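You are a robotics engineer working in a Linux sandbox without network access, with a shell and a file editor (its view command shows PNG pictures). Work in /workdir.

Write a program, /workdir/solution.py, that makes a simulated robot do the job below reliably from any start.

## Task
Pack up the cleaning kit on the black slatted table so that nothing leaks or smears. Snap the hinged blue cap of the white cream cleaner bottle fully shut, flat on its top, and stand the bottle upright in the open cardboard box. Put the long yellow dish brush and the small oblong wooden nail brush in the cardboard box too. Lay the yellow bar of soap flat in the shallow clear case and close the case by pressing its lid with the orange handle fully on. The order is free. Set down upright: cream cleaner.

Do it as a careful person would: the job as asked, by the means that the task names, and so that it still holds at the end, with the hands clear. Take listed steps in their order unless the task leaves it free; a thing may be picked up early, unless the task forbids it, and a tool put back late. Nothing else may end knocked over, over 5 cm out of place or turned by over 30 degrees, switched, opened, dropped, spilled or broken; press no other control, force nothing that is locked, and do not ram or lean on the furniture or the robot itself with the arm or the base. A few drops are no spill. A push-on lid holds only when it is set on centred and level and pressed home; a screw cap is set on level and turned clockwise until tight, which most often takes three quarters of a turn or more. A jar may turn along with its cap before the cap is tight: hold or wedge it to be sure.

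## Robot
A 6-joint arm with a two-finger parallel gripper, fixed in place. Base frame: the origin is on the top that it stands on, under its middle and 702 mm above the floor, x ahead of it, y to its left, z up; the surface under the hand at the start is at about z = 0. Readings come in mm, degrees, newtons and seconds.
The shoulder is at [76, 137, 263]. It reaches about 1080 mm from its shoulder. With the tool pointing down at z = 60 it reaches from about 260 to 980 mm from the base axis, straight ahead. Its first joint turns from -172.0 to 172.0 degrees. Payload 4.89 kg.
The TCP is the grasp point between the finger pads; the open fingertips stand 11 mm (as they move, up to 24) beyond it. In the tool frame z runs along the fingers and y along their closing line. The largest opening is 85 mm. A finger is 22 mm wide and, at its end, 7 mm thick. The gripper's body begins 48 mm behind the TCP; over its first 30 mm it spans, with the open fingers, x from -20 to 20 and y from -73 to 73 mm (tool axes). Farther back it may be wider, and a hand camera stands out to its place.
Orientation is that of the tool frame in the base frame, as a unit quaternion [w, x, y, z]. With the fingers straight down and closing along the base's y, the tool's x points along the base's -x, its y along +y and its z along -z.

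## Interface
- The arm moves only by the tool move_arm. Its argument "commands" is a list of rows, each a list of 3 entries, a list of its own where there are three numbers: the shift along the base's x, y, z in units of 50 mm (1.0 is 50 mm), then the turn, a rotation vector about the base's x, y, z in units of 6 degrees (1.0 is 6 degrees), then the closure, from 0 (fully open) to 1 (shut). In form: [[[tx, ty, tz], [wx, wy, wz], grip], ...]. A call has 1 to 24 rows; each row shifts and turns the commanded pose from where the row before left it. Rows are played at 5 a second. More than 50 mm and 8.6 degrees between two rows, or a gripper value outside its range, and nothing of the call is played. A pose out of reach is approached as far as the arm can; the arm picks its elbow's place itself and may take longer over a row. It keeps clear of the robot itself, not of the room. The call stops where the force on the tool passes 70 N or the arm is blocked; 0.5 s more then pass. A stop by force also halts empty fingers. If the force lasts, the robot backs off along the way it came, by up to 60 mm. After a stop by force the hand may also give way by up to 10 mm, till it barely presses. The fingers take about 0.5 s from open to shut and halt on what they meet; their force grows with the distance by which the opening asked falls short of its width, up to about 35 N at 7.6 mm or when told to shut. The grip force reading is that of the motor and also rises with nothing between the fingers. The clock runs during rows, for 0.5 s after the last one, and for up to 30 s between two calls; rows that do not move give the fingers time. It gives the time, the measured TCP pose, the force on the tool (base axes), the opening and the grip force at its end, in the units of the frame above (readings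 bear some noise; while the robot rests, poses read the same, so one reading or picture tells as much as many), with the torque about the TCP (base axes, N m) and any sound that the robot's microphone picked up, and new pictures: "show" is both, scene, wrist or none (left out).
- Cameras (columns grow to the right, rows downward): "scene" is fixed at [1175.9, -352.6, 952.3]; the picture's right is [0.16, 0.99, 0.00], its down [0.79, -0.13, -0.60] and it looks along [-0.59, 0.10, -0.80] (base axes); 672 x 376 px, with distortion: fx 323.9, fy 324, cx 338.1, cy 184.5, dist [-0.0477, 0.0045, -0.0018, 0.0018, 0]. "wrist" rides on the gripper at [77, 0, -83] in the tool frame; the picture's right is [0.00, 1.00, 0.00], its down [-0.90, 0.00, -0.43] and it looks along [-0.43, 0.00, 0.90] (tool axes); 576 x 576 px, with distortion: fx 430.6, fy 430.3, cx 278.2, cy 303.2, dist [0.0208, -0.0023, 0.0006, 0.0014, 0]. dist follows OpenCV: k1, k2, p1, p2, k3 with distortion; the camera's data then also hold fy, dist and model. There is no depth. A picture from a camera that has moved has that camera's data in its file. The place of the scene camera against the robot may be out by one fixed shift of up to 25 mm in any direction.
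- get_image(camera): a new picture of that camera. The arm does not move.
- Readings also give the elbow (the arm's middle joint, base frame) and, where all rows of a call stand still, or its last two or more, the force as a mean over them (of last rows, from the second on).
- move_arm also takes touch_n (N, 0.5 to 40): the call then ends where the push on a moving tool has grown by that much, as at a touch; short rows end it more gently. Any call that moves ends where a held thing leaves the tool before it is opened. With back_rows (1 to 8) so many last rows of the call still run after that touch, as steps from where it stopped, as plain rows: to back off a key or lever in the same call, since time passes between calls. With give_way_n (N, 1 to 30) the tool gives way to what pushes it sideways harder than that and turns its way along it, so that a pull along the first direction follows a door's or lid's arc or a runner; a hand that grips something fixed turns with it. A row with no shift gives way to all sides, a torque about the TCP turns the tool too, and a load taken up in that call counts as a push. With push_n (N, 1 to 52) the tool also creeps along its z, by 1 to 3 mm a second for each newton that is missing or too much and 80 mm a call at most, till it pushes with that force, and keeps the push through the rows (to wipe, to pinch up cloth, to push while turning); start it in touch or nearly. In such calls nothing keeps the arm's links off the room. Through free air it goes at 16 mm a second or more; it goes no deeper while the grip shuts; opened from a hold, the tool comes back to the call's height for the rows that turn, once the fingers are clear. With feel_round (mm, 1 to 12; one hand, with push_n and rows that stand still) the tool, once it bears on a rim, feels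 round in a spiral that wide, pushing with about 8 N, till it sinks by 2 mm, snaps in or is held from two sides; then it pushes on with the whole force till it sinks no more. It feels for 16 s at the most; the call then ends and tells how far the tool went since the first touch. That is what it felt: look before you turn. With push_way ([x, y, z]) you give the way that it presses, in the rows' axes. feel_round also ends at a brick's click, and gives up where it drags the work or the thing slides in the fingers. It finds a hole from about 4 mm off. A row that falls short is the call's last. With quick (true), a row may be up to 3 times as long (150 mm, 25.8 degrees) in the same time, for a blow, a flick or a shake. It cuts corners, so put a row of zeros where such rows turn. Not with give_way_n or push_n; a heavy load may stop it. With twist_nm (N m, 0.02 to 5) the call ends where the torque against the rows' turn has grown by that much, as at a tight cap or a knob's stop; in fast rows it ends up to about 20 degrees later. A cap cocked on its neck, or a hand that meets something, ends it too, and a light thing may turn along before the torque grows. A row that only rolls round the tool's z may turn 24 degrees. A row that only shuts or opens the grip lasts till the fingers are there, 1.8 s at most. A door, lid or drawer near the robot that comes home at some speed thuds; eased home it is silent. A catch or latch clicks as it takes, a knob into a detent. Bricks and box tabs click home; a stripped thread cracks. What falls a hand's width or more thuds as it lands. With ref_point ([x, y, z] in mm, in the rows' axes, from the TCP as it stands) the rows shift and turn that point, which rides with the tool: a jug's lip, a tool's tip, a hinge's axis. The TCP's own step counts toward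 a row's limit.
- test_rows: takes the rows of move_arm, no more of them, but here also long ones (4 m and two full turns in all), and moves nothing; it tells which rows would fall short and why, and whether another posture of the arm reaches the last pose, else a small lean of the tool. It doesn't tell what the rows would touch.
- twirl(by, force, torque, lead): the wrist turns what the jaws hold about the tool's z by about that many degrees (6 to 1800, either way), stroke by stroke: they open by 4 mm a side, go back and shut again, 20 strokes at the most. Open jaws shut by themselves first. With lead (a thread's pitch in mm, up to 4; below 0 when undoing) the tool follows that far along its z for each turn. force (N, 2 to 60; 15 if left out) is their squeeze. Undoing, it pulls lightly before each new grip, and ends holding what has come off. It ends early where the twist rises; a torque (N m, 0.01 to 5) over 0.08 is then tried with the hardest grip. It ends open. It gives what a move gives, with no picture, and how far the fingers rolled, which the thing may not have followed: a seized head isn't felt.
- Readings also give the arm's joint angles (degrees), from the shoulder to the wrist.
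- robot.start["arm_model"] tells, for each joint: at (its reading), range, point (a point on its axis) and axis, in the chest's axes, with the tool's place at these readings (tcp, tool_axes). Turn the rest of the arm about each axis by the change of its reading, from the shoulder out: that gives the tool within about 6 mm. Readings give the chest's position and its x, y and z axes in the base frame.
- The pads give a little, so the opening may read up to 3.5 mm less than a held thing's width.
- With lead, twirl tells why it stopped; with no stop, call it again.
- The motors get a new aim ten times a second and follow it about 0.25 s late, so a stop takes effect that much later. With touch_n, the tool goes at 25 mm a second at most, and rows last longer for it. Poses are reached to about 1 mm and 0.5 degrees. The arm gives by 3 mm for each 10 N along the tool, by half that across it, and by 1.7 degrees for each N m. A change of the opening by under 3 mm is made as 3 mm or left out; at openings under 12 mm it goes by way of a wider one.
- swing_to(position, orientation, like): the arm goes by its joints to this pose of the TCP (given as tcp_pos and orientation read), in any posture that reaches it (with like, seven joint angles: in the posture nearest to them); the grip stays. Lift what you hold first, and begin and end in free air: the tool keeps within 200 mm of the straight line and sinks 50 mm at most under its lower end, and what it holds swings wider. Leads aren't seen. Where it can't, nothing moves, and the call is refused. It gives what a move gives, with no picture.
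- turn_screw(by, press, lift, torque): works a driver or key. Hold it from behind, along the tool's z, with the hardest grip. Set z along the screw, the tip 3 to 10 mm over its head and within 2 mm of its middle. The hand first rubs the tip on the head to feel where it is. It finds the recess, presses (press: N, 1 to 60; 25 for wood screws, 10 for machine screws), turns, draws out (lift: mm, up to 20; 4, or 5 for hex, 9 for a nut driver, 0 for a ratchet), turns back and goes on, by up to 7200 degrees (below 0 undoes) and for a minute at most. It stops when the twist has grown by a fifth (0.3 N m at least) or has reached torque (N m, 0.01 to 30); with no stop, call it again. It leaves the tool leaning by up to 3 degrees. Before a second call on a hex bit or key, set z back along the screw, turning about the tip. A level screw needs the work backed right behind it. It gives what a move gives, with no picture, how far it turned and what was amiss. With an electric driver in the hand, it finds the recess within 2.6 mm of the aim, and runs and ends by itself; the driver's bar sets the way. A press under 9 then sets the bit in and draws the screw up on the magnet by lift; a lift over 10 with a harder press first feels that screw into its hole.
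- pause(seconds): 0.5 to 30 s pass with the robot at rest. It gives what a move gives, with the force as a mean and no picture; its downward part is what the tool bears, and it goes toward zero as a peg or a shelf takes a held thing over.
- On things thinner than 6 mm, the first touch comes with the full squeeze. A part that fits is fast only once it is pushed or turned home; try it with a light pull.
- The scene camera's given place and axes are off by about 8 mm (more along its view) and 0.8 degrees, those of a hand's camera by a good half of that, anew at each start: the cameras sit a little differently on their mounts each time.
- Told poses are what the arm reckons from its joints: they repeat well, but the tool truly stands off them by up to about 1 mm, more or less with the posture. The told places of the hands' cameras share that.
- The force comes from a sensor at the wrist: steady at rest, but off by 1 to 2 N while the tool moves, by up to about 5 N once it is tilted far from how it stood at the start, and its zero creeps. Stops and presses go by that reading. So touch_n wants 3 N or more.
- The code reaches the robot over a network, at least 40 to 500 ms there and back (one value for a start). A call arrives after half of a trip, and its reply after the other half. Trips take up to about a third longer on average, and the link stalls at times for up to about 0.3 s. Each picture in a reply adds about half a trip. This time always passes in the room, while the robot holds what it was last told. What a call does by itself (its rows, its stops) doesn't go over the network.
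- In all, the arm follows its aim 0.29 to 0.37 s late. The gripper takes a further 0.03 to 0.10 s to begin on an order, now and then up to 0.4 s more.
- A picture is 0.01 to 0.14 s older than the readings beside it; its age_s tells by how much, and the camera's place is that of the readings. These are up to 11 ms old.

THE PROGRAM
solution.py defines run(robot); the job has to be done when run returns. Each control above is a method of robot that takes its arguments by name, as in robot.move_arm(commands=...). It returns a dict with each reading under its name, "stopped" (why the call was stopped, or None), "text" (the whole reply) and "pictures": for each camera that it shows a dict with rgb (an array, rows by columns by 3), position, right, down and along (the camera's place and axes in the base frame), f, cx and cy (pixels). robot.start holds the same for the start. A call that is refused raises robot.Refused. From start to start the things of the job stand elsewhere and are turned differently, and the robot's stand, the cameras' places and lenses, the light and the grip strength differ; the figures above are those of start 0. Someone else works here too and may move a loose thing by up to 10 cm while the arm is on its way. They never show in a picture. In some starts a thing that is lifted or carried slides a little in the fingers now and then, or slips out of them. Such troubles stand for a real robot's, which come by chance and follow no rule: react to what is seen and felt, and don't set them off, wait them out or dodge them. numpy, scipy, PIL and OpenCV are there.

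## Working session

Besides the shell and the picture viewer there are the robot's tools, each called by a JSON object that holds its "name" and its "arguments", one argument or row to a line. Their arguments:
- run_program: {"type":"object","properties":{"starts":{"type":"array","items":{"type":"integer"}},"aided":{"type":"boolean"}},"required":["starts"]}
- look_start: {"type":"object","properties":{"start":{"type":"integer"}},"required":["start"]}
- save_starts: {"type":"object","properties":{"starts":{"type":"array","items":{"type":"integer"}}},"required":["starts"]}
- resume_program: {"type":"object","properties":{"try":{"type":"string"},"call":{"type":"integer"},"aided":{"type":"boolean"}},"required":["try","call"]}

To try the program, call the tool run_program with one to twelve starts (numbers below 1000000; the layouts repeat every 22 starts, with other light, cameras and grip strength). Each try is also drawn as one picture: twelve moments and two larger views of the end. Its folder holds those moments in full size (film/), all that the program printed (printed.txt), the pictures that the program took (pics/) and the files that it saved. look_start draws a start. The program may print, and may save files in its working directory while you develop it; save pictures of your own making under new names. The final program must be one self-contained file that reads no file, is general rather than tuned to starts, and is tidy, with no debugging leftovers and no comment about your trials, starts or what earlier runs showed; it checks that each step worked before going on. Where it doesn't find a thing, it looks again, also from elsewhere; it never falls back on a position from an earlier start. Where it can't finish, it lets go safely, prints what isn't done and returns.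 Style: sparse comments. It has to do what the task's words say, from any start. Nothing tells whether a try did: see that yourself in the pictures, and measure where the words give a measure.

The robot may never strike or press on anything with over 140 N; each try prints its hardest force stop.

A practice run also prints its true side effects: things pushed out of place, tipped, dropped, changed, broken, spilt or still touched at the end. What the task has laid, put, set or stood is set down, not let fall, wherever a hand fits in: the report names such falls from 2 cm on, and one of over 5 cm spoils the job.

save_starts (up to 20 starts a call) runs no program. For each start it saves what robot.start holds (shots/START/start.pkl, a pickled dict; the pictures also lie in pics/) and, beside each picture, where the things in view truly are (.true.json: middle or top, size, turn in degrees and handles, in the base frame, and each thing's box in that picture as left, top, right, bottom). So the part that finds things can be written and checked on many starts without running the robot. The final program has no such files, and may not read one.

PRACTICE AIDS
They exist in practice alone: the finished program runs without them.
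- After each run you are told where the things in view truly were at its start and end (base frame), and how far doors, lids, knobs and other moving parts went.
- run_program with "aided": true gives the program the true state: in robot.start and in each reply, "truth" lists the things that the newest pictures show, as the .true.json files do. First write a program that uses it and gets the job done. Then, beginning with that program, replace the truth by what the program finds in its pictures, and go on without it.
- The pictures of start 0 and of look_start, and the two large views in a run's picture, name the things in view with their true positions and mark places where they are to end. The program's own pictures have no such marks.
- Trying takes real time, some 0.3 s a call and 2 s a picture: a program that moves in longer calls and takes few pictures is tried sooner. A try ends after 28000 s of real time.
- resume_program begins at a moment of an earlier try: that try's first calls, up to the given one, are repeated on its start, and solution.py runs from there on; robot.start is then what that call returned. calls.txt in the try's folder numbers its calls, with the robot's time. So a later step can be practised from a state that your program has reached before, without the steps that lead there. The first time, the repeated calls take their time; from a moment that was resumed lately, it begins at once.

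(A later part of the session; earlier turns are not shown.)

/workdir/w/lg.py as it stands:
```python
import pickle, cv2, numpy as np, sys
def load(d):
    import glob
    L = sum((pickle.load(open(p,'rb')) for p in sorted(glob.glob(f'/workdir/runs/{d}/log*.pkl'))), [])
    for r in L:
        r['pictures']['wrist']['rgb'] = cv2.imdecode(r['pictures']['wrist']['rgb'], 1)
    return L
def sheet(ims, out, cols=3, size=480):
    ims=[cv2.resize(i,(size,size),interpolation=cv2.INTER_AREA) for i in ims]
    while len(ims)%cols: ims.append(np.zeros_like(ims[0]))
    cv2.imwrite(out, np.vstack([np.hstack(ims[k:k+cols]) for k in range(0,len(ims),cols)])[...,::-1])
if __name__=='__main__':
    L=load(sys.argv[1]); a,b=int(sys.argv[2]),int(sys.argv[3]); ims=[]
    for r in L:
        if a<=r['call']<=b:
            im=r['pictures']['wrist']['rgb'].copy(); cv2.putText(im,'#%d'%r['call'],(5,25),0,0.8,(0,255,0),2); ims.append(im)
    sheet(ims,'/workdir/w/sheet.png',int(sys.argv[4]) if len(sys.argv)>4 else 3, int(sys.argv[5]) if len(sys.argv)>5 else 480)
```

{"name": "run_program", "arguments": {
  "starts": [42,43,45,46,47,48,49,50,51,52,53,54]
}}

```text
start 42: the program ran to its end; ended at 497 s after 215 calls; force stops 0; side effects: none; picture: runs/025_start42/film.png
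truly, at the start (base frame, mm): cream cleaner flip lid middle [449.0, -73.0, 224.0], turned to 110.0 degrees (shut 0.0, open 150.0); cream cleaner middle [425.0, -93.0, 103.0], turned -51.0 degrees; carton top [767.0, 8.0, 6.0], turned 151.0 degrees; dish brush middle [279.0, -339.0, 20.0], turned -24.0 degrees; dispatch carton middle [766.0, 12.0, 65.0], turned 151.0 degrees; nail brush middle [472.0, -382.0, 17.0], turned 144.0 degrees; bar of soap middle [368.0, -212.0, 15.0], turned -45.0 degrees; clear case top [620.0, -295.0, 4.0], turned -49.0 degrees; clear case middle [620.0, -295.0, 17.0], turned -49.0 degrees
truly, at the end (base frame, mm): cream cleaner flip lid middle [713.0, 7.0, 216.0], turned to -0.0 degrees (shut 0.0, open 150.0); cream cleaner middle [713.0, 7.0, 109.0], turned -27.0 degrees; carton top [767.0, 9.0, 6.0], turned 151.0 degrees; dish brush middle [769.0, 35.0, 26.0], turned -16.0 degrees; dispatch carton middle [766.0, 12.0, 65.0], turned 151.0 degrees; nail brush middle [824.0, -51.0, 23.0], turned 174.0 degrees; bar of soap middle [620.0, -296.0, 19.0], turned -19.0 degrees; clear case top [621.0, -296.0, 4.0], turned -49.0 degrees; clear case middle [621.0, -296.0, 17.0], turned -49.0 degrees; clear case lid middle [619.0, -297.0, 35.0], turned -49.0 degrees; case handle middle [608.0, -308.0, 43.0], turned to 0.8 degrees (shut 0.0, open 180.0)
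truly, parts that move: cream cleaner flip lid turns from 0 (shut) to 150 (open) degrees: 110 at the start, 0 to 110 on the way, -0 at the end; case handle turns from 0 (shut) to 180 (open) degrees: -0 at the start, -0 to 6.7 on the way, 0.8 at the end
Setback in standing the bottle in the box: it slipped out of the fingers
The cleaning kit is packed.

start 43: the program ran to its end; ended at 504 s after 199 calls; force stops 0; side effects: none; picture: runs/025_start43/film.png
truly, at the start (base frame, mm): cream cleaner flip lid middle [576.0, -10.0, 224.0], turned to 110.0 degrees (shut 0.0, open 150.0); cream cleaner middle [586.0, 19.0, 103.0], turned 161.0 degrees; carton top [821.0, -100.0, 6.0], turned -40.0 degrees; dish brush middle [220.0, -357.0, 20.0], turned 142.0 degrees; dispatch carton middle [821.0, -103.0, 65.0], turned -40.0 degrees; nail brush middle [455.0, -209.0, 17.0], turned -35.0 degrees; bar of soap middle [351.0, -293.0, 15.0], turned 106.0 degrees; clear case top [706.0, -380.0, 4.0], turned 133.0 degrees; clear case middle [706.0, -380.0, 17.0], turned 133.0 degrees
truly, at the end (base frame, mm): cream cleaner flip lid middle [766.0, -91.0, 216.0], turned to -0.0 degrees (shut 0.0, open 150.0); cream cleaner middle [766.0, -91.0, 109.0], turned 176.0 degrees; dish brush middle [844.0, -73.0, 26.0], turned 141.0 degrees; dispatch carton middle [821.0, -103.0, 65.0], turned -40.0 degrees; nail brush middle [865.0, -168.0, 23.0], turned -18.0 degrees; bar of soap middle [706.0, -381.0, 19.0], turned 103.0 degrees; clear case top [706.0, -381.0, 4.0], turned 132.0 degrees; clear case middle [706.0, -381.0, 17.0], turned 132.0 degrees; clear case lid middle [704.0, -382.0, 35.0], turned -47.0 degrees; utensil crock middle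 [1082.0, -276.0, 80.0], turned -45.0 degrees
truly, parts that move: cream cleaner flip lid turns from 0 (shut) to 150 (open) degrees: 110 at the start, -0 to 110 on the way, -0 at the end; case handle turns from 0 (shut) to 180 (open) degrees: -0 at the start, -0 to 0.7 on the way, 0.4 at the end
Setback in packing the nail brush: the fingers met something at the nail brush
The cleaning kit is packed.

start 45: the program ran to its end; ended at 2216 s after 664 calls; force stops 0; side effects: dish brush on the floor; picture: runs/025_start45/film.png
truly, at the start (base frame, mm): cream cleaner flip lid middle [498.0, -34.0, 224.0], turned to 110.0 degrees (shut 0.0, open 150.0); cream cleaner middle [522.0, -54.0, 103.0], turned 50.0 degrees; carton top [821.0, -11.0, 6.0], turned -50.0 degrees; dish brush middle [257.0, -232.0, 20.0], turned -45.0 degrees; dispatch carton middle [820.0, -14.0, 65.0], turned -50.0 degrees; nail brush middle [534.0, -180.0, 17.0], turned 48.0 degrees; bar of soap middle [366.0, -223.0, 15.0], turned -66.0 degrees; clear case top [709.0, -274.0, 4.0], turned -52.0 degrees; clear case middle [709.0, -274.0, 17.0], turned -52.0 degrees; laundry brush middle [399.0, 202.0, 36.0], turned 50.0 degrees; laundry brush sleeve middle [397.0, 200.0, 16.0]; flat brush middle [376.0, 92.0, 13.0], turned 34.0 degrees; flat brush sleeve middle [373.0, 91.0, 8.0]; ladle sleeve middle [369.0, 266.0, 9.0]
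truly, at the end (base frame, mm): cream cleaner flip lid middle [730.0, 22.0, 216.0], turned to -0.0 degrees (shut 0.0, open 150.0); cream cleaner middle [730.0, 22.0, 109.0], turned -49.0 degrees; dish brush middle [-60.0, -311.0, -689.0], turned -69.0 degrees; dispatch carton middle [820.0, -14.0, 65.0], turned -50.0 degrees; nail brush middle [844.0, -94.0, 23.0], turned -95.0 degrees; bar of soap middle [708.0, -275.0, 19.0], turned -82.0 degrees; clear case top [708.0, -275.0, 4.0], turned -52.0 degrees; clear case middle [708.0, -275.0, 17.0], turned -52.0 degrees
truly, parts that move: cream cleaner flip lid turns from 0 (shut) to 150 (open) degrees: 110 at the start, -0 to 110 on the way, -0 at the end; case handle turns from 0 (shut) to 180 (open) degrees: -0 at the start, -0 to 0.5 on the way, 0.2 at the end
Setback in packing the dish brush: it slipped out of the fingers
Setback in packing the dish brush: the dish brush was not found
Setback in packing the dish brush: the dish brush was not found
Setback in packing the dish brush: the dish brush was not found
Setback in packing the dish brush: the dish brush was not found
Setback in packing the dish brush: the dish brush was not found
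Setback in packing the dish brush: the dish brush was not found
Setback in packing the dish brush: the dish brush was not found
Setback in packing the dish brush: the dish brush was not found
Setback in standing the bottle in the box: it slipped out of the fingers
Setback in packing the dish brush: the dish brush was not found
Setback in packing the dish brush: the dish brush was not found
Setback in packing the dish brush: the dish brush was not found
Setback in packing the dish brush: the dish brush was not found
Setback in packing the dish brush: the dish brush was not found
Setback in packing the dish brush: the dish brush was not found
Not done: packing the dish brush

start 46: the program ran to its end; ended at 470 s after 201 calls; force stops 0; side effects: none; picture: runs/025_start46/film.png
truly, at the start (base frame, mm): cream cleaner flip lid middle [494.0, 4.0, 224.0], turned to 110.0 degrees (shut 0.0, open 150.0); cream cleaner middle [473.0, 26.0, 103.0], turned -138.0 degrees; dish brush middle [189.0, -276.0, 20.0], turned -82.0 degrees; dispatch carton middle [783.0, -38.0, 65.0], turned 133.0 degrees; nail brush middle [378.0, -526.0, 17.0], turned 47.0 degrees; bar of soap middle [477.0, -266.0, 15.0], turned 131.0 degrees; clear case top [714.0, -324.0, 4.0], turned -29.0 degrees; clear case middle [714.0, -324.0, 17.0], turned -29.0 degrees
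truly, at the end (base frame, mm): cream cleaner flip lid middle [742.0, -43.0, 216.0], turned to -0.0 degrees (shut 0.0, open 150.0); cream cleaner middle [742.0, -44.0, 109.0], turned -167.0 degrees; dish brush middle [800.0, -4.0, 26.0], turned -43.0 degrees; dispatch carton middle [783.0, -37.0, 65.0], turned 134.0 degrees; nail brush middle [819.0, -114.0, 23.0], turned -24.0 degrees; bar of soap middle [714.0, -325.0, 19.0], turned 121.0 degrees; clear case top [714.0, -325.0, 4.0], turned -29.0 degrees; clear case middle [714.0, -325.0, 17.0], turned -29.0 degrees; clear case lid middle [713.0, -327.0, 35.0], turned -29.0 degrees; case handle middle [706.0, -341.0, 43.0], turned to 0.2 degrees (shut 0.0, open 180.0); utensil crock middle [1047.0, -240.0, 80.0], turned -45.0 degrees
truly, parts that move: cream cleaner flip lid turns from 0 (shut) to 150 (open) degrees: 110 at the start, -0 to 110 on the way, -0 at the end; case handle turns from 0 (shut) to 180 (open) degrees: -0 at the start, -0 to 1 on the way, 0.2 at the end
Setback in packing the nail brush: the nail brush is not where it was
The cleaning kit is packed.

start 47: the program ran to its end; ended at 450 s after 198 calls; force stops 0; side effects: none; picture: runs/025_start47/film.png
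truly, at the start (base frame, mm): cream cleaner flip lid middle [480.0, -19.0, 224.0], turned to 110.0 degrees (shut 0.0, open 150.0); cream cleaner middle [501.0, 3.0, 103.0], turned 136.0 degrees; carton top [808.0, -11.0, 6.0], turned 137.0 degrees; dish brush middle [267.0, -276.0, 19.0], turned 153.0 degrees; dispatch carton middle [808.0, -8.0, 65.0], turned 137.0 degrees; nail brush middle [569.0, -138.0, 17.0], turned -176.0 degrees; bar of soap middle [349.0, -184.0, 15.0], turned -72.0 degrees; clear case top [740.0, -329.0, 4.0], turned 167.0 degrees; clear case middle [740.0, -329.0, 17.0], turned 167.0 degrees
truly, at the end (base frame, mm): cream cleaner flip lid middle [741.0, -13.0, 216.0], turned to -0.0 degrees (shut 0.0, open 150.0); cream cleaner middle [740.0, -13.0, 109.0], turned 140.0 degrees; carton top [807.0, -11.0, 6.0], turned 137.0 degrees; dish brush middle [830.0, 8.0, 26.0], turned 144.0 degrees; dispatch carton middle [808.0, -7.0, 65.0], turned 137.0 degrees; nail brush middle [827.0, -76.0, 23.0], turned -178.0 degrees; bar of soap middle [741.0, -328.0, 19.0], turned -43.0 degrees; clear case middle [741.0, -330.0, 17.0], turned 167.0 degrees; clear case lid middle [740.0, -332.0, 35.0], turned -13.0 degrees; case handle middle [737.0, -347.0, 43.0], turned to 0.3 degrees (shut 0.0, open 180.0)
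truly, parts that move: cream cleaner flip lid turns from 0 (shut) to 150 (open) degrees: 110 at the start, -0 to 110 on the way, -0 at the end; case handle turns from 0 (shut) to 180 (open) degrees: -0 at the start, -0 to 0.5 on the way, 0.3 at the end
Setback in packing the nail brush: the nail brush is not where it was
The cleaning kit is packed.

start 48: the program ran to its end; ended at 420 s after 179 calls; force stops 0; side effects: none; picture: runs/025_start48/film.png
truly, at the start (base frame, mm): cream cleaner flip lid middle [543.0, 9.0, 224.0], turned to 110.0 degrees (shut 0.0, open 150.0); cream cleaner middle [520.0, 30.0, 103.0], turned -132.0 degrees; carton top [824.0, -85.0, 6.0], turned -54.0 degrees; dish brush middle [267.0, -404.0, 20.0], turned 139.0 degrees; dispatch carton middle [823.0, -89.0, 65.0], turned -54.0 degrees; nail brush middle [437.0, -143.0, 17.0], turned -66.0 degrees; bar of soap middle [331.0, -264.0, 15.0], turned 44.0 degrees; clear case top [649.0, -305.0, 4.0], turned 158.0 degrees; clear case middle [649.0, -305.0, 17.0], turned 158.0 degrees; laundry brush middle [363.0, 167.0, 36.0], turned 50.0 degrees; laundry brush sleeve middle [362.0, 165.0, 16.0]; flat brush middle [340.0, 57.0, 13.0], turned 34.0 degrees; shoe brush sleeve middle [498.0, 249.0, 12.0]; flat brush sleeve middle [338.0, 55.0, 8.0]
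truly, at the end (base frame, mm): cream cleaner flip lid middle [774.0, -75.0, 216.0], turned to -0.0 degrees (shut 0.0, open 150.0); cream cleaner middle [774.0, -76.0, 109.0], turned 158.0 degrees; carton top [824.0, -85.0, 6.0], turned -54.0 degrees; dish brush middle [846.0, -70.0, 26.0], turned 134.0 degrees; dispatch carton middle [823.0, -88.0, 65.0], turned -54.0 degrees; nail brush middle [851.0, -162.0, 23.0], turned -31.0 degrees; bar of soap middle [649.0, -303.0, 19.0], turned 8.0 degrees; clear case top [649.0, -306.0, 4.0], turned 158.0 degrees; clear case middle [649.0, -306.0, 17.0], turned 158.0 degrees; clear case lid middle [648.0, -308.0, 35.0], turned -22.0 degrees; utensil crock middle [1047.0, -240.0, 80.0], turned -45.0 degrees; case handle middle [643.0, -323.0, 43.0], turned to 0.5 degrees (shut 0.0, open 180.0)
truly, parts that move: cream cleaner flip lid turns from 0 (shut) to 150 (open) degrees: 110 at the start, 0 to 110 on the way, -0 at the end; case handle turns from 0 (shut) to 180 (open) degrees: -0 at the start, -0 to 0.6 on the way, 0.5 at the end
The cleaning kit is packed.

start 49: the program ran to its end; ended at 418 s after 181 calls; force stops 0; side effects: none; picture: runs/025_start49/film.png
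truly, at the start (base frame, mm): cream cleaner flip lid middle [463.0, -43.0, 224.0], turned to 110.0 degrees (shut 0.0, open 150.0); cream cleaner middle [438.0, -60.0, 103.0], turned -56.0 degrees; dish brush middle [245.0, -386.0, 20.0], turned 180.0 degrees; dispatch carton middle [765.0, 9.0, 65.0], turned 146.0 degrees; nail brush middle [582.0, -248.0, 17.0], turned 72.0 degrees; bar of soap middle [465.0, -296.0, 15.0], turned -130.0 degrees; clear case top [710.0, -375.0, 4.0], turned 64.0 degrees; clear case middle [710.0, -375.0, 17.0], turned 64.0 degrees
truly, at the end (base frame, mm): cream cleaner flip lid middle [699.0, -6.0, 216.0], turned to -0.0 degrees (shut 0.0, open 150.0); cream cleaner middle [699.0, -5.0, 109.0], turned -34.0 degrees; carton top [765.0, 6.0, 6.0], turned 146.0 degrees; dish brush middle [770.0, 35.0, 26.0], turned 154.0 degrees; dispatch carton middle [765.0, 9.0, 65.0], turned 146.0 degrees; nail brush middle [819.0, -57.0, 23.0], turned -11.0 degrees; bar of soap middle [712.0, -377.0, 19.0], turned -146.0 degrees; clear case top [711.0, -376.0, 4.0], turned 64.0 degrees; clear case middle [711.0, -376.0, 17.0], turned 64.0 degrees
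truly, parts that move: cream cleaner flip lid turns from 0 (shut) to 150 (open) degrees: 110 at the start, -0 to 110 on the way, -0 at the end; case handle turns from 0 (shut) to 180 (open) degrees: -0 at the start, -0 to 0.4 on the way, 0.3 at the end
The cleaning kit is packed.

start 50: the program ran to its end; ended at 428 s after 180 calls; force stops 0; side effects: none; picture: runs/025_start50/film.png
truly, at the start (base frame, mm): cream cleaner flip lid middle [559.0, -4.0, 224.0], turned to 110.0 degrees (shut 0.0, open 150.0); cream cleaner middle [540.0, 20.0, 103.0], turned -142.0 degrees; carton top [806.0, -85.0, 6.0], turned -45.0 degrees; dish brush middle [280.0, -393.0, 20.0], turned -53.0 degrees; dispatch carton middle [806.0, -88.0, 65.0], turned -45.0 degrees; nail brush middle [423.0, -112.0, 17.0], turned 28.0 degrees; bar of soap middle [372.0, -259.0, 15.0], turned -155.0 degrees; clear case top [635.0, -345.0, 4.0], turned 151.0 degrees; clear case middle [635.0, -345.0, 17.0], turned 151.0 degrees
truly, at the end (base frame, mm): cream cleaner flip lid middle [739.0, -83.0, 216.0], turned to -0.0 degrees (shut 0.0, open 150.0); cream cleaner middle [738.0, -83.0, 109.0], turned 132.0 degrees; carton top [806.0, -84.0, 6.0], turned -45.0 degrees; dish brush middle [816.0, -60.0, 26.0], turned -32.0 degrees; dispatch carton middle [806.0, -88.0, 65.0], turned -45.0 degrees; nail brush middle [846.0, -157.0, 23.0], turned -22.0 degrees; bar of soap middle [636.0, -345.0, 19.0], turned -180.0 degrees; clear case top [636.0, -345.0, 4.0], turned 150.0 degrees; clear case middle [636.0, -345.0, 17.0], turned 150.0 degrees; clear case lid middle [634.0, -347.0, 35.0], turned -29.0 degrees; case handle middle [627.0, -361.0, 43.0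], turned to 0.3 degrees (shut 0.0, open 180.0); utensil crock middle [1047.0, -240.0, 80.0], turned -45.0 degrees
truly, parts that move: cream cleaner flip lid turns from 0 (shut) to 150 (open) degrees: 110 at the start, 0 to 110 on the way, -0 at the end; case handle turns from 0 (shut) to 180 (open) degrees: -0 at the start, -0 to 0.8 on the way, 0.3 at the end
The cleaning kit is packed.

start 51: the program ran to its end; ended at 473 s after 178 calls; force stops 0; side effects: none; picture: runs/025_start51/film.png
truly, at the start (base frame, mm): cream cleaner flip lid middle [518.0, 89.0, 224.0], turned to 110.0 degrees (shut 0.0, open 150.0); cream cleaner middle [549.0, 86.0, 103.0], turned 84.0 degrees; carton top [793.0, -13.0, 6.0], turned -39.0 degrees; dish brush middle [344.0, -372.0, 20.0], turned -112.0 degrees; dispatch carton middle [793.0, -16.0, 65.0], turned -39.0 degrees; nail brush middle [647.0, -412.0, 17.0], turned 148.0 degrees; bar of soap middle [452.0, -214.0, 15.0], turned 141.0 degrees; clear case top [707.0, -283.0, 4.0], turned -45.0 degrees; clear case middle [707.0, -283.0, 17.0], turned -45.0 degrees; laundry brush middle [399.0, 202.0, 36.0], turned 50.0 degrees; laundry brush sleeve middle [397.0, 200.0, 16.0]; shoe brush sleeve middle [534.0, 284.0, 12.0]; flat brush middle [376.0, 92.0, 13.0], turned 34.0 degrees; flat brush sleeve middle [373.0, 91.0, 8.0]; ladle sleeve middle [369.0, 266.0, 9.0]
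truly, at the end (base frame, mm): cream cleaner flip lid middle [735.0, -27.0, 216.0], turned to -0.0 degrees (shut 0.0, open 150.0); cream cleaner middle [735.0, -27.0, 109.0], turned 136.0 degrees; carton top [793.0, -13.0, 6.0], turned -39.0 degrees; dish brush middle [802.0, 15.0, 26.0], turned 149.0 degrees; dispatch carton middle [793.0, -16.0, 65.0], turned -39.0 degrees; nail brush middle [840.0, -80.0, 23.0], turned 164.0 degrees; bar of soap middle [707.0, -282.0, 19.0], turned 165.0 degrees; clear case top [707.0, -282.0, 4.0], turned -45.0 degrees; clear case middle [707.0, -282.0, 17.0], turned -45.0 degrees; clear case lid middle [705.0, -284.0, 35.0], turned -45.0 degrees; case handle middle [694.0, -295.0, 42.0], turned to 0.1 degrees (shut 0.0, open 180.0)
truly, parts that move: cream cleaner flip lid turns from 0 (shut) to 150 (open) degrees: 110 at the start, 0 to 110 on the way, -0 at the end; case handle turns from 0 (shut) to 180 (open) degrees: -0 at the start, -0 to 0.5 on the way, 0.1 at the end
The cleaning kit is packed.

start 52: the program ran to its end; ended at 454 s after 188 calls; force stops 0; side effects: none; picture: runs/025_start52/film.png
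truly, at the start (base frame, mm): cream cleaner flip lid middle [389.0, 5.0, 224.0], turned to 110.0 degrees (shut 0.0, open 150.0); cream cleaner middle [393.0, -25.0, 103.0], turned 7.0 degrees; carton top [763.0, -19.0, 6.0], turned 128.0 degrees; dish brush middle [166.0, -373.0, 20.0], turned 141.0 degrees; dispatch carton middle [764.0, -15.0, 65.0], turned 128.0 degrees; nail brush middle [356.0, -281.0, 17.0], turned 54.0 degrees; bar of soap middle [496.0, -174.0, 15.0], turned 72.0 degrees; clear case top [672.0, -318.0, 4.0], turned -45.0 degrees; clear case middle [672.0, -318.0, 17.0], turned -45.0 degrees
truly, at the end (base frame, mm): cream cleaner flip lid middle [705.0, -18.0, 216.0], turned to -0.0 degrees (shut 0.0, open 150.0); cream cleaner middle [705.0, -18.0, 109.0], turned -52.0 degrees; carton top [763.0, -19.0, 6.0], turned 128.0 degrees; dish brush middle [780.0, 4.0, 26.0], turned 136.0 degrees; dispatch carton middle [764.0, -15.0, 65.0], turned 128.0 degrees; nail brush middle [793.0, -98.0, 23.0], turned -29.0 degrees; bar of soap middle [670.0, -319.0, 19.0], turned 104.0 degrees; clear case top [671.0, -319.0, 4.0], turned -45.0 degrees; clear case middle [671.0, -319.0, 17.0], turned -45.0 degrees; clear case lid middle [670.0, -321.0, 35.0], turned -45.0 degrees; case handle middle [659.0, -332.0, 43.0], turned to 0.5 degrees (shut 0.0, open 180.0)
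truly, parts that move: cream cleaner flip lid turns from 0 (shut) to 150 (open) degrees: 110 at the start, -0 to 110 on the way, -0 at the end; case handle turns from 0 (shut) to 180 (open) degrees: -0 at the start, -0 to 0.8 on the way, 0.5 at the end
The cleaning kit is packed.

start 53: the program ran to its end; ended at 1931 s after 647 calls; force stops 0; side effects: cream cleaner tipped; picture: runs/025_start53/film.png
truly, at the start (base frame, mm): cream cleaner flip lid middle [570.0, -40.0, 224.0], turned to 110.0 degrees (shut 0.0, open 150.0); cream cleaner middle [598.0, -29.0, 103.0], turned 111.0 degrees; carton top [806.0, -155.0, 6.0], turned -45.0 degrees; dish brush middle [181.0, -376.0, 20.0], turned 82.0 degrees; dispatch carton middle [806.0, -159.0, 65.0], turned -45.0 degrees; nail brush middle [450.0, -377.0, 17.0], turned 140.0 degrees; bar of soap middle [448.0, -203.0, 15.0], turned -39.0 degrees; clear case top [679.0, -332.0, 4.0], turned -43.0 degrees; clear case middle [679.0, -332.0, 17.0], turned -43.0 degrees; laundry brush middle [363.0, 96.0, 36.0], turned 50.0 degrees; flat brush middle [340.0, -14.0, 13.0], turned 34.0 degrees; flat brush sleeve middle [338.0, -15.0, 8.0]; laundry brush sleeve middle [362.0, 94.0, 16.0]; shoe brush sleeve middle [498.0, 178.0, 12.0]
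truly, at the end (base frame, mm): cream cleaner flip lid middle [804.0, 68.0, 22.0], turned to 0.0 degrees (shut 0.0, open 150.0); cream cleaner middle [715.0, 9.0, 23.0], turned 124.0 degrees; dish brush middle [836.0, -130.0, 26.0], turned 133.0 degrees; dispatch carton middle [825.0, -173.0, 65.0], turned -51.0 degrees; bar of soap middle [679.0, -332.0, 19.0], turned -14.0 degrees; clear case top [678.0, -333.0, 4.0], turned -44.0 degrees; clear case middle [678.0, -333.0, 17.0], turned -44.0 degrees; shoe brush sleeve middle [498.0, 178.0, 12.0]
truly, parts that move: cream cleaner flip lid turns from 0 (shut) to 150 (open) degrees: 110 at the start, 0 to 110 on the way, 0 at the end; case handle turns from 0 (shut) to 180 (open) degrees: -0 at the start, -0 to 0.4 on the way, 0.2 at the end
Setback in shutting the cap: the bottle is not where it was
Setback in packing the dish brush: it slipped out of the fingers
Setback in standing the bottle in the box: it slipped out of the fingers
Setback in standing the bottle in the box: the grip is 0 mm wide
Setback in standing the bottle in the box: the bottle is not where it was
Setback in laying the soap in the case: it slipped out of the fingers
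Setback in standing the bottle in the box: there is no room to stand the bottle up
Setback in standing the bottle in the box: the bottle is not where it was
Setback in standing the bottle in the box: the grip is 0 mm wide
Setback in standing the bottle in the box: the grip is 0 mm wide
Setback in standing the bottle in the box: the grip is 0 mm wide
Setback in standing the bottle in the box: the grip is 0 mm wide
Setback in standing the bottle in the box: the bottle is not where it was
Setback in standing the bottle in the box: the grip is 0 mm wide
Setback in standing the bottle in the box: the grip is 0 mm wide
Setback in standing the bottle in the box: the grip is 0 mm wide
Setback in standing the bottle in the box: the grip is 0 mm wide
Setback in standing the bottle in the box: the grip is 0 mm wide
Not done: standing the bottle in the box; making sure of the packed bottle and its cap

start 54: the program ran to its end; ended at 472 s after 205 calls; force stops 0; side effects: none; picture: runs/025_start54/film.png
truly, at the start (base frame, mm): cream cleaner flip lid middle [459.0, -64.0, 224.0], turned to 110.0 degrees (shut 0.0, open 150.0); cream cleaner middle [480.0, -85.0, 103.0], turned 44.0 degrees; carton top [762.0, 31.0, 6.0], turned -44.0 degrees; dish brush middle [293.0, -399.0, 20.0], turned -43.0 degrees; dispatch carton middle [762.0, 28.0, 65.0], turned -44.0 degrees; nail brush middle [458.0, -276.0, 17.0], turned -144.0 degrees; bar of soap middle [397.0, -167.0, 15.0], turned -130.0 degrees; clear case top [720.0, -389.0, 4.0], turned -41.0 degrees; clear case middle [720.0, -389.0, 17.0], turned -41.0 degrees
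truly, at the end (base frame, mm): cream cleaner flip lid middle [688.0, 39.0, 216.0], turned to -0.0 degrees (shut 0.0, open 150.0); cream cleaner middle [688.0, 39.0, 109.0], turned -45.0 degrees; carton top [762.0, 32.0, 6.0], turned -44.0 degrees; dish brush middle [772.0, 55.0, 26.0], turned -32.0 degrees; dispatch carton middle [762.0, 28.0, 65.0], turned -44.0 degrees; nail brush middle [802.0, -39.0, 23.0], turned 158.0 degrees; bar of soap middle [721.0, -388.0, 19.0], turned -72.0 degrees; clear case top [721.0, -389.0, 4.0], turned -41.0 degrees; clear case middle [721.0, -389.0, 17.0], turned -41.0 degrees
truly, parts that move: cream cleaner flip lid turns from 0 (shut) to 150 (open) degrees: 110 at the start, -0 to 110 on the way, -0 at the end; case handle turns from 0 (shut) to 180 (open) degrees: -0 at the start, -0 to 0.6 on the way, 0.4 at the end
Setback in packing the dish brush: the dish brush is not where it was
The cleaning kit is packed.
```

```bash
cd /workdir/w && grep -n "" /workdir/runs/025_start45/dev.txt | sed -n 17,30p | cut -c1-200; echo; sed -n 58,68p /workdir/runs/025_start45/calls.txt | cut -c1-250; echo; grep -n "" /workdir/runs/025_start53/dev.txt | sed -n 20,100p | cut -c1-180
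```

```text
17:#52 t154 still_there nail brush True d=[-0.7 -0.2] dyaw 0.0 s0.99 
18:#52 t154 pack nail brush DONE 
19:#54 t158 search box (820.1 -10.0 0.0 y130.4 p-0 r-0 sw0 s0.95)  
20:#55 t164 search dish brush (256.7 -232.6 0.0 y-45.3 p0 r0 sw0 s0.91)  
21:#57 t170 still_there dish brush True d=[ 0.5 -0.2] dyaw 0.0 s0.99 
22:#62 t180 still_there dish brush True d=[ 2.2 -0.2] dyaw -0.1 s0.99 
23:#64 t184 grasp dish brush open 18.4 pose [ 263.4 -239.4   32.1  -45.3    0.5    0. ] local [ 9.5 -0.1 32.1]
24:      #66 [] stopped in row 7: the held thing left the tool; the commande [ 263.4 -238.8  228.2] open 0.0
25:  !! #66 bring [] it slipped out of the fingers
26:  !! #66 pack ['dish brush'] it slipped out of the fingers
27:      #67 ['heard: thud, thud']  [ 263.4 -238.9  228. ] open 0.0
28:#73 t203 search box (820.7 -11.5 0.0 y130.0 p-0 r-0 sw0 s0.94)  
29:#76 t216 search_anyhow dish brush None  
30:#79 t227 search_anyhow dish brush None  

58 174.7 s move_arm
59 176.1 s move_arm
60 177.4 s move_arm
61 178.7 s move_arm
62 179.9 s move_arm
63 182.4 s move_arm
64 183.9 s move_arm
65 185.8 s move_arm
66 188.0 s move_arm
67 189.6 s move_arm
68 191.1 s move_arm

20:#54 t145 lower 0.4
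21:#60 t154 still_there nail brush True d=[ 1.4 -4.9] dyaw -0.1 s0.99 
22:#60 t154 pack nail brush DONE 
23:#62 t160 search box (805.0 -155.2 0.0 y135.1 p-0 r-0 sw0 s0.96)  
24:#63 t165 search dish brush (180.7 -377.0 0.0 y82.2 p0 r0 sw0 s0.89)  
25:#65 t170 still_there dish brush True d=[ 1.3 -0.4] dyaw 0.1 s0.99 
26:#69 t178 still_there dish brush True d=[ 1.7 -0.9] dyaw 0.1 s0.98 
27:#71 t182 grasp dish brush open 18.8 pose [ 182.1 -367.    31.5  -97.9   -0.3    0.3] local [10.1 -0.  31.5]
28:      #73 ['heard: thud'] stopped in row 18: the held thing left the tool; the command [ 385.3 -398.7  219.3] open 0.0
29:  !! #73 bring [] it slipped out of the fingers
30:  !! #73 pack ['dish brush'] it slipped out of the fingers
31:#80 t201 search box (804.9 -154.4 0.0 y134.9 p-0 r-0 sw0 s0.97)  
32:#83 t210 search_anyhow dish brush (279.5 -436.6 0.0 y118.9 p0 r0 sw0 s0.94)  
33:#86 t222 search_anyhow dish brush (279.8 -436.5 0.0 y118.8 p0 r0 sw0 s0.98)  
34:#89 t234 search_anyhow dish brush (279.8 -436.0 0.0 y118.8 p0 r0 sw0 s0.98)  
35:#91 t244 still_there dish brush True d=[ 0.9 -0.5] dyaw -0.0 s0.99 
36:#96 t252 still_there dish brush True d=[ 1.2 -0.6] dyaw 0.0 s0.98 
37:#98 t256 grasp dish brush open 18.8 pose [ 274.6 -427.8   31.7  -61.3   -0.3    0.3] local [ 9.7  0.6 31.7]
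38:#101 t267 target_moved no
39:#101 t267 bring [ 811.9 -116.8   39.5  -45.4   -0.2   24.3] held  
40:#104 t278 lower 0.9
41:#110 t288 still_there dish brush True d=[2.1 9.1] dyaw 1.9 s0.99 
42:#110 t288 pack dish brush DONE 
43:#112 t294 search box (805.2 -154.5 0.0 y135.3 p-0 r-0 sw0 s0.96)  
44:#113 t297 search bottle (597.9 -29.4 0.0 y22.5 p-0 r-0 sw0 s0.91)  
45:#115 t303 still_there bottle True d=[ 0.  -0.7] dyaw 1.5 s0.98 
46:#120 t312 still_there bottle True d=[ 0.3 -0.7] dyaw 2.4 s0.95 
47:#122 t316 grasp bottle open 39.6 pose [597.7 -29.4 209.6  22.4  -0.1   0.1] local [ -0.1   0.1 209.6]
48:      #124 [] stopped in row 7: the held thing left the tool; the commande [597.3 -29.3 370.8] open 0.0
49:  !! #124 bring [] it slipped out of the fingers
50:  !! #124 pack ['bottle'] it slipped out of the fingers
51:#131 t331 search box (825.4 -170.2 0.0 y-50.6 p-0 r-0 sw0 s0.93)  
52:#134 t340 search_anyhow bottle None  
53:#137 t353 search_anyhow bottle (704.7 203.6 130.9 y87.1 p57 r147 sw0 s0.42)  
54:#140 t364 search_anyhow bottle (624.7 -36.7 28.5 y120.9 p-71 r88 sw0 s0.56)  
55:#150 t407 search_anyhow bottle (622.8 -37.7 15.5 y-34.1 p64 r-60 sw0 s0.61)  
56:#153 t430 search_anyhow bottle (883.2 257.9 59.3 y-22.0 p-0 r90 sw0 s0.42)  
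57:#157 t446 search_anyhow bottle (768.8 264.7 50.9 y30.0 p79 r110 sw0 s0.57)  
58:#160 t458 search_anyhow bottle (827.2 274.6 91.9 y22.0 p70 r123 sw0 s0.44)  
59:#162 t467 still_there bottle True d=[-0.3  3. ] dyaw 1.3 s0.51 
60:#167 t476 still_there bottle True d=[-0.2 -1.3] dyaw 2.3 s0.49 
61:  !! #169 grasp ['bottle'] the grip is 0 mm wide
62:  !! #169 pick ['bottle'] the grip is 0 mm wide
63:  !! #169 pack ['bottle'] the grip is 0 mm wide
64:#176 t493 search box (825.2 -169.2 0.0 y129.2 p-0 r-0 sw0 s0.93)  
65:#179 t502 search_anyhow bottle (840.8 266.5 123.4 y28.4 p65 r135 sw0 s0.39)  
66:#181 t511 still_there bottle False d=[-16.1 -20.1] dyaw 12.1 s0.48 
67:  !! #181 grasp ['bottle'] the bottle is not where it was
68:  !! #181 pick ['bottle'] the bottle is not where it was
69:  !! #181 pack ['bottle'] the bottle is not where it was
70:#190 t526 search case (678.2 -332.4 0.0 y136.5 p0 r0 sw0 s0.84)  
71:#191 t529 search soap (446.8 -203.4 0.0 y-39.2 p0 r0 sw0 s0.96)  
72:#194 t537 still_there soap True d=[0.5 0.2] dyaw 0.0 s1.00 
73:#197 t543 still_there soap True d=[-0.2  0.1] dyaw -0.1 s0.95 
74:#199 t547 grasp soap open 54.0 pose [ 446.7 -203.4   28.1  -39.4    0.     0.1] local [-0.  -0.1 28.1]
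75:      #201 [] stopped in row 4: the held thing left the tool; the commande [ 478.  -220.    98.5] open 0.0
76:  !! #201 bring [] it slipped out of the fingers
77:  !! #201 pack ['soap'] it slipped out of the fingers
78:#208 t564 search case (677.8 -332.4 0.0 y136.5 p0 r0 sw0 s0.99)  
79:#211 t573 search_anyhow soap (447.4 -202.8 0.0 y141.0 p0 r0 sw0 s0.99)  
80:#213 t579 still_there soap True d=[-0.4 -0.2] dyaw 0.0 s0.99 
81:#218 t587 still_there soap True d=[ 0.2 -0.2] dyaw -0.5 s0.94 
82:#220 t592 grasp soap open 53.6 pose [ 447.4 -203.4   28.1  -39.     0.3   -0.1] local [-0.4  0.5 28.1]
83:#222 t597 target_moved no
84:#222 t597 bring [ 678.1 -333.    32.1  -13.5    0.3   -0.1] held  
85:#224 t601 lower 6.4
86:#230 t610 still_there soap True d=[-0.4  0.2] dyaw -0.4 s0.99 
87:#230 t610 pack soap DONE 
88:#232 t633 search case (678.0 -332.5 0.0 y136.5 p0 r0 sw0 s0.98)  
89:#233 t635 search soap (678.2 -332.5 4.0 y167.2 p0 r0 sw0 s0.98)  
90:#235 t642 search case (678.0 -332.1 0.0 y136.6 p0 r0 sw0 s0.93)  
91:#236 t646 search lid (566.3 -649.3 14.0 y-44.9 p-0 r-4 sw0 s0.95)  
92:#240 t656 still_there lid True d=[0.5 0.6] dyaw 0.1 s0.97 
93:#245 t664 still_there lid True d=[0.  0.5] dyaw 0.0 s0.97 
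94:#248 t670 grasp lid open 10.0 pose [ 547.9 -666.5   35.2  -45.1   -0.1   -4.1] local [ -0.9 -26.6  19.4]
95:#257 t686 target_moved no 0.82
96:#257 t686 bring [ 659.  -351.    62.4  -43.6   -0.1   -0.1] held  
97:   held lid (677.8 -333.1 43.9 y-43.5 p-2 r6 sw0 s0.97) off [-0.3 -0.5] tcp z 63.2 
98:      #268 ['heard: snap']  [ 659.7 -351.6   60.8] open 10.0
99:#271 t708 press snapped True z 61.2
100:#271 t708 seat_lid True aim [ 678.  -332.3]  case 
```

View /workdir/runs/025_start45/film.png

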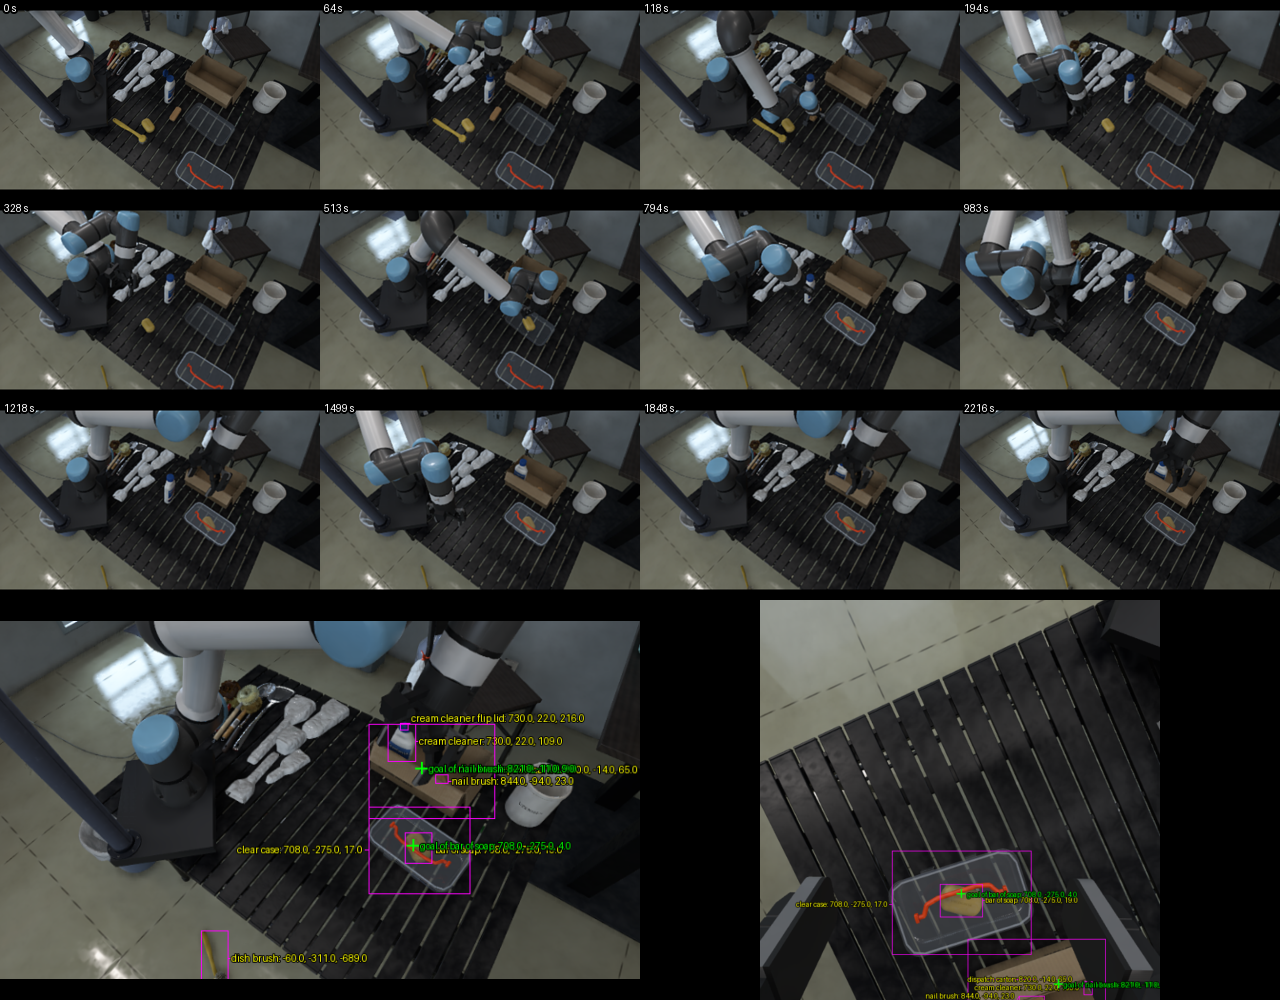

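```bash
cd /workdir/w && python lg.py 025_start53 131 167 6 260; grep -hE "left the tool" /workdir/runs/02[3-5]*/dev.txt | grep -v '!!' | cut -c1-150; for s in 42 45; do grep -A4 "bring \[\] it slipped\|pick \['bottle'\] it sl" /workdir/runs/025_start$s/dev.txt | grep "anyhow bottle"; grep "grasp bottle" /workdir/runs/025_start$s/dev.txt; done
```

```text
      #41 ['heard: thud'] stopped in row 18: the held thing left the tool; the command [ 714.6 -165.4  214.8] open 0.0
      #64 [] stopped in row 9: the held thing left the tool; the commande [ 285.  -401.1  232.7] open 0.0
      #241 [] stopped in row 5: the held thing left the tool; the commande [ 157.2 -330.7   67.6] open 0.0
      #57 [] stopped in row 5: the held thing left the tool; the commande [ 159.3 -366.1   70.6] open 0.0
      #86 [] stopped in row 5: the held thing left the tool; the commande [393.5 -25.8 249.2] open 18.2
      #88 ['heard: thud'] stopped in row 15: the held thing left the tool; the command [621.3 -55.5 379.3] open 0.0
      #66 [] stopped in row 7: the held thing left the tool; the commande [ 263.4 -238.8  228.2] open 0.0
      #417 [] stopped in row 5: the held thing left the tool; the commande [522.2 -54.3 249.9] open 0.0
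      #73 ['heard: thud'] stopped in row 18: the held thing left the tool; the command [ 385.3 -398.7  219.3] open 0.0
      #124 [] stopped in row 7: the held thing left the tool; the commande [597.3 -29.3 370.8] open 0.0
      #201 [] stopped in row 4: the held thing left the tool; the commande [ 478.  -220.    98.5] open 0.0
#98 t243 search_anyhow bottle (532.1 -104.7 23.6 y157.6 p90 r0 sw0 s0.60)  
#101 t254 search_anyhow bottle (531.1 -104.7 22.2 y158.2 p90 r-0 sw0 s0.73)  
#86 t220 grasp bottle open 39.6 pose [424.9 -94.4 209.   38.9   0.4  -0.4] local [ -0.4   0.1 209. ]
#114 t286 grasp bottle open 39.6 pose [346.3 -29.   29.6 -21.7   0.1  -0. ] local [ -6.3   0.  200.3]
#427 t1404 search_anyhow bottle (521.0 -60.4 0.0 y137.0 p0 r0 sw0 s0.91)  
#416 t1379 grasp bottle open 39.6 pose [521.8 -54.4 209.5 140.1  -0.2   0.2] local [  0.3   0.5 209.5]
#433 t1423 grasp bottle open 39.6 pose [521.  -60.7 208.7 137.2  -0.2   0.2] local [ -0.2   0.2 208.7]
```

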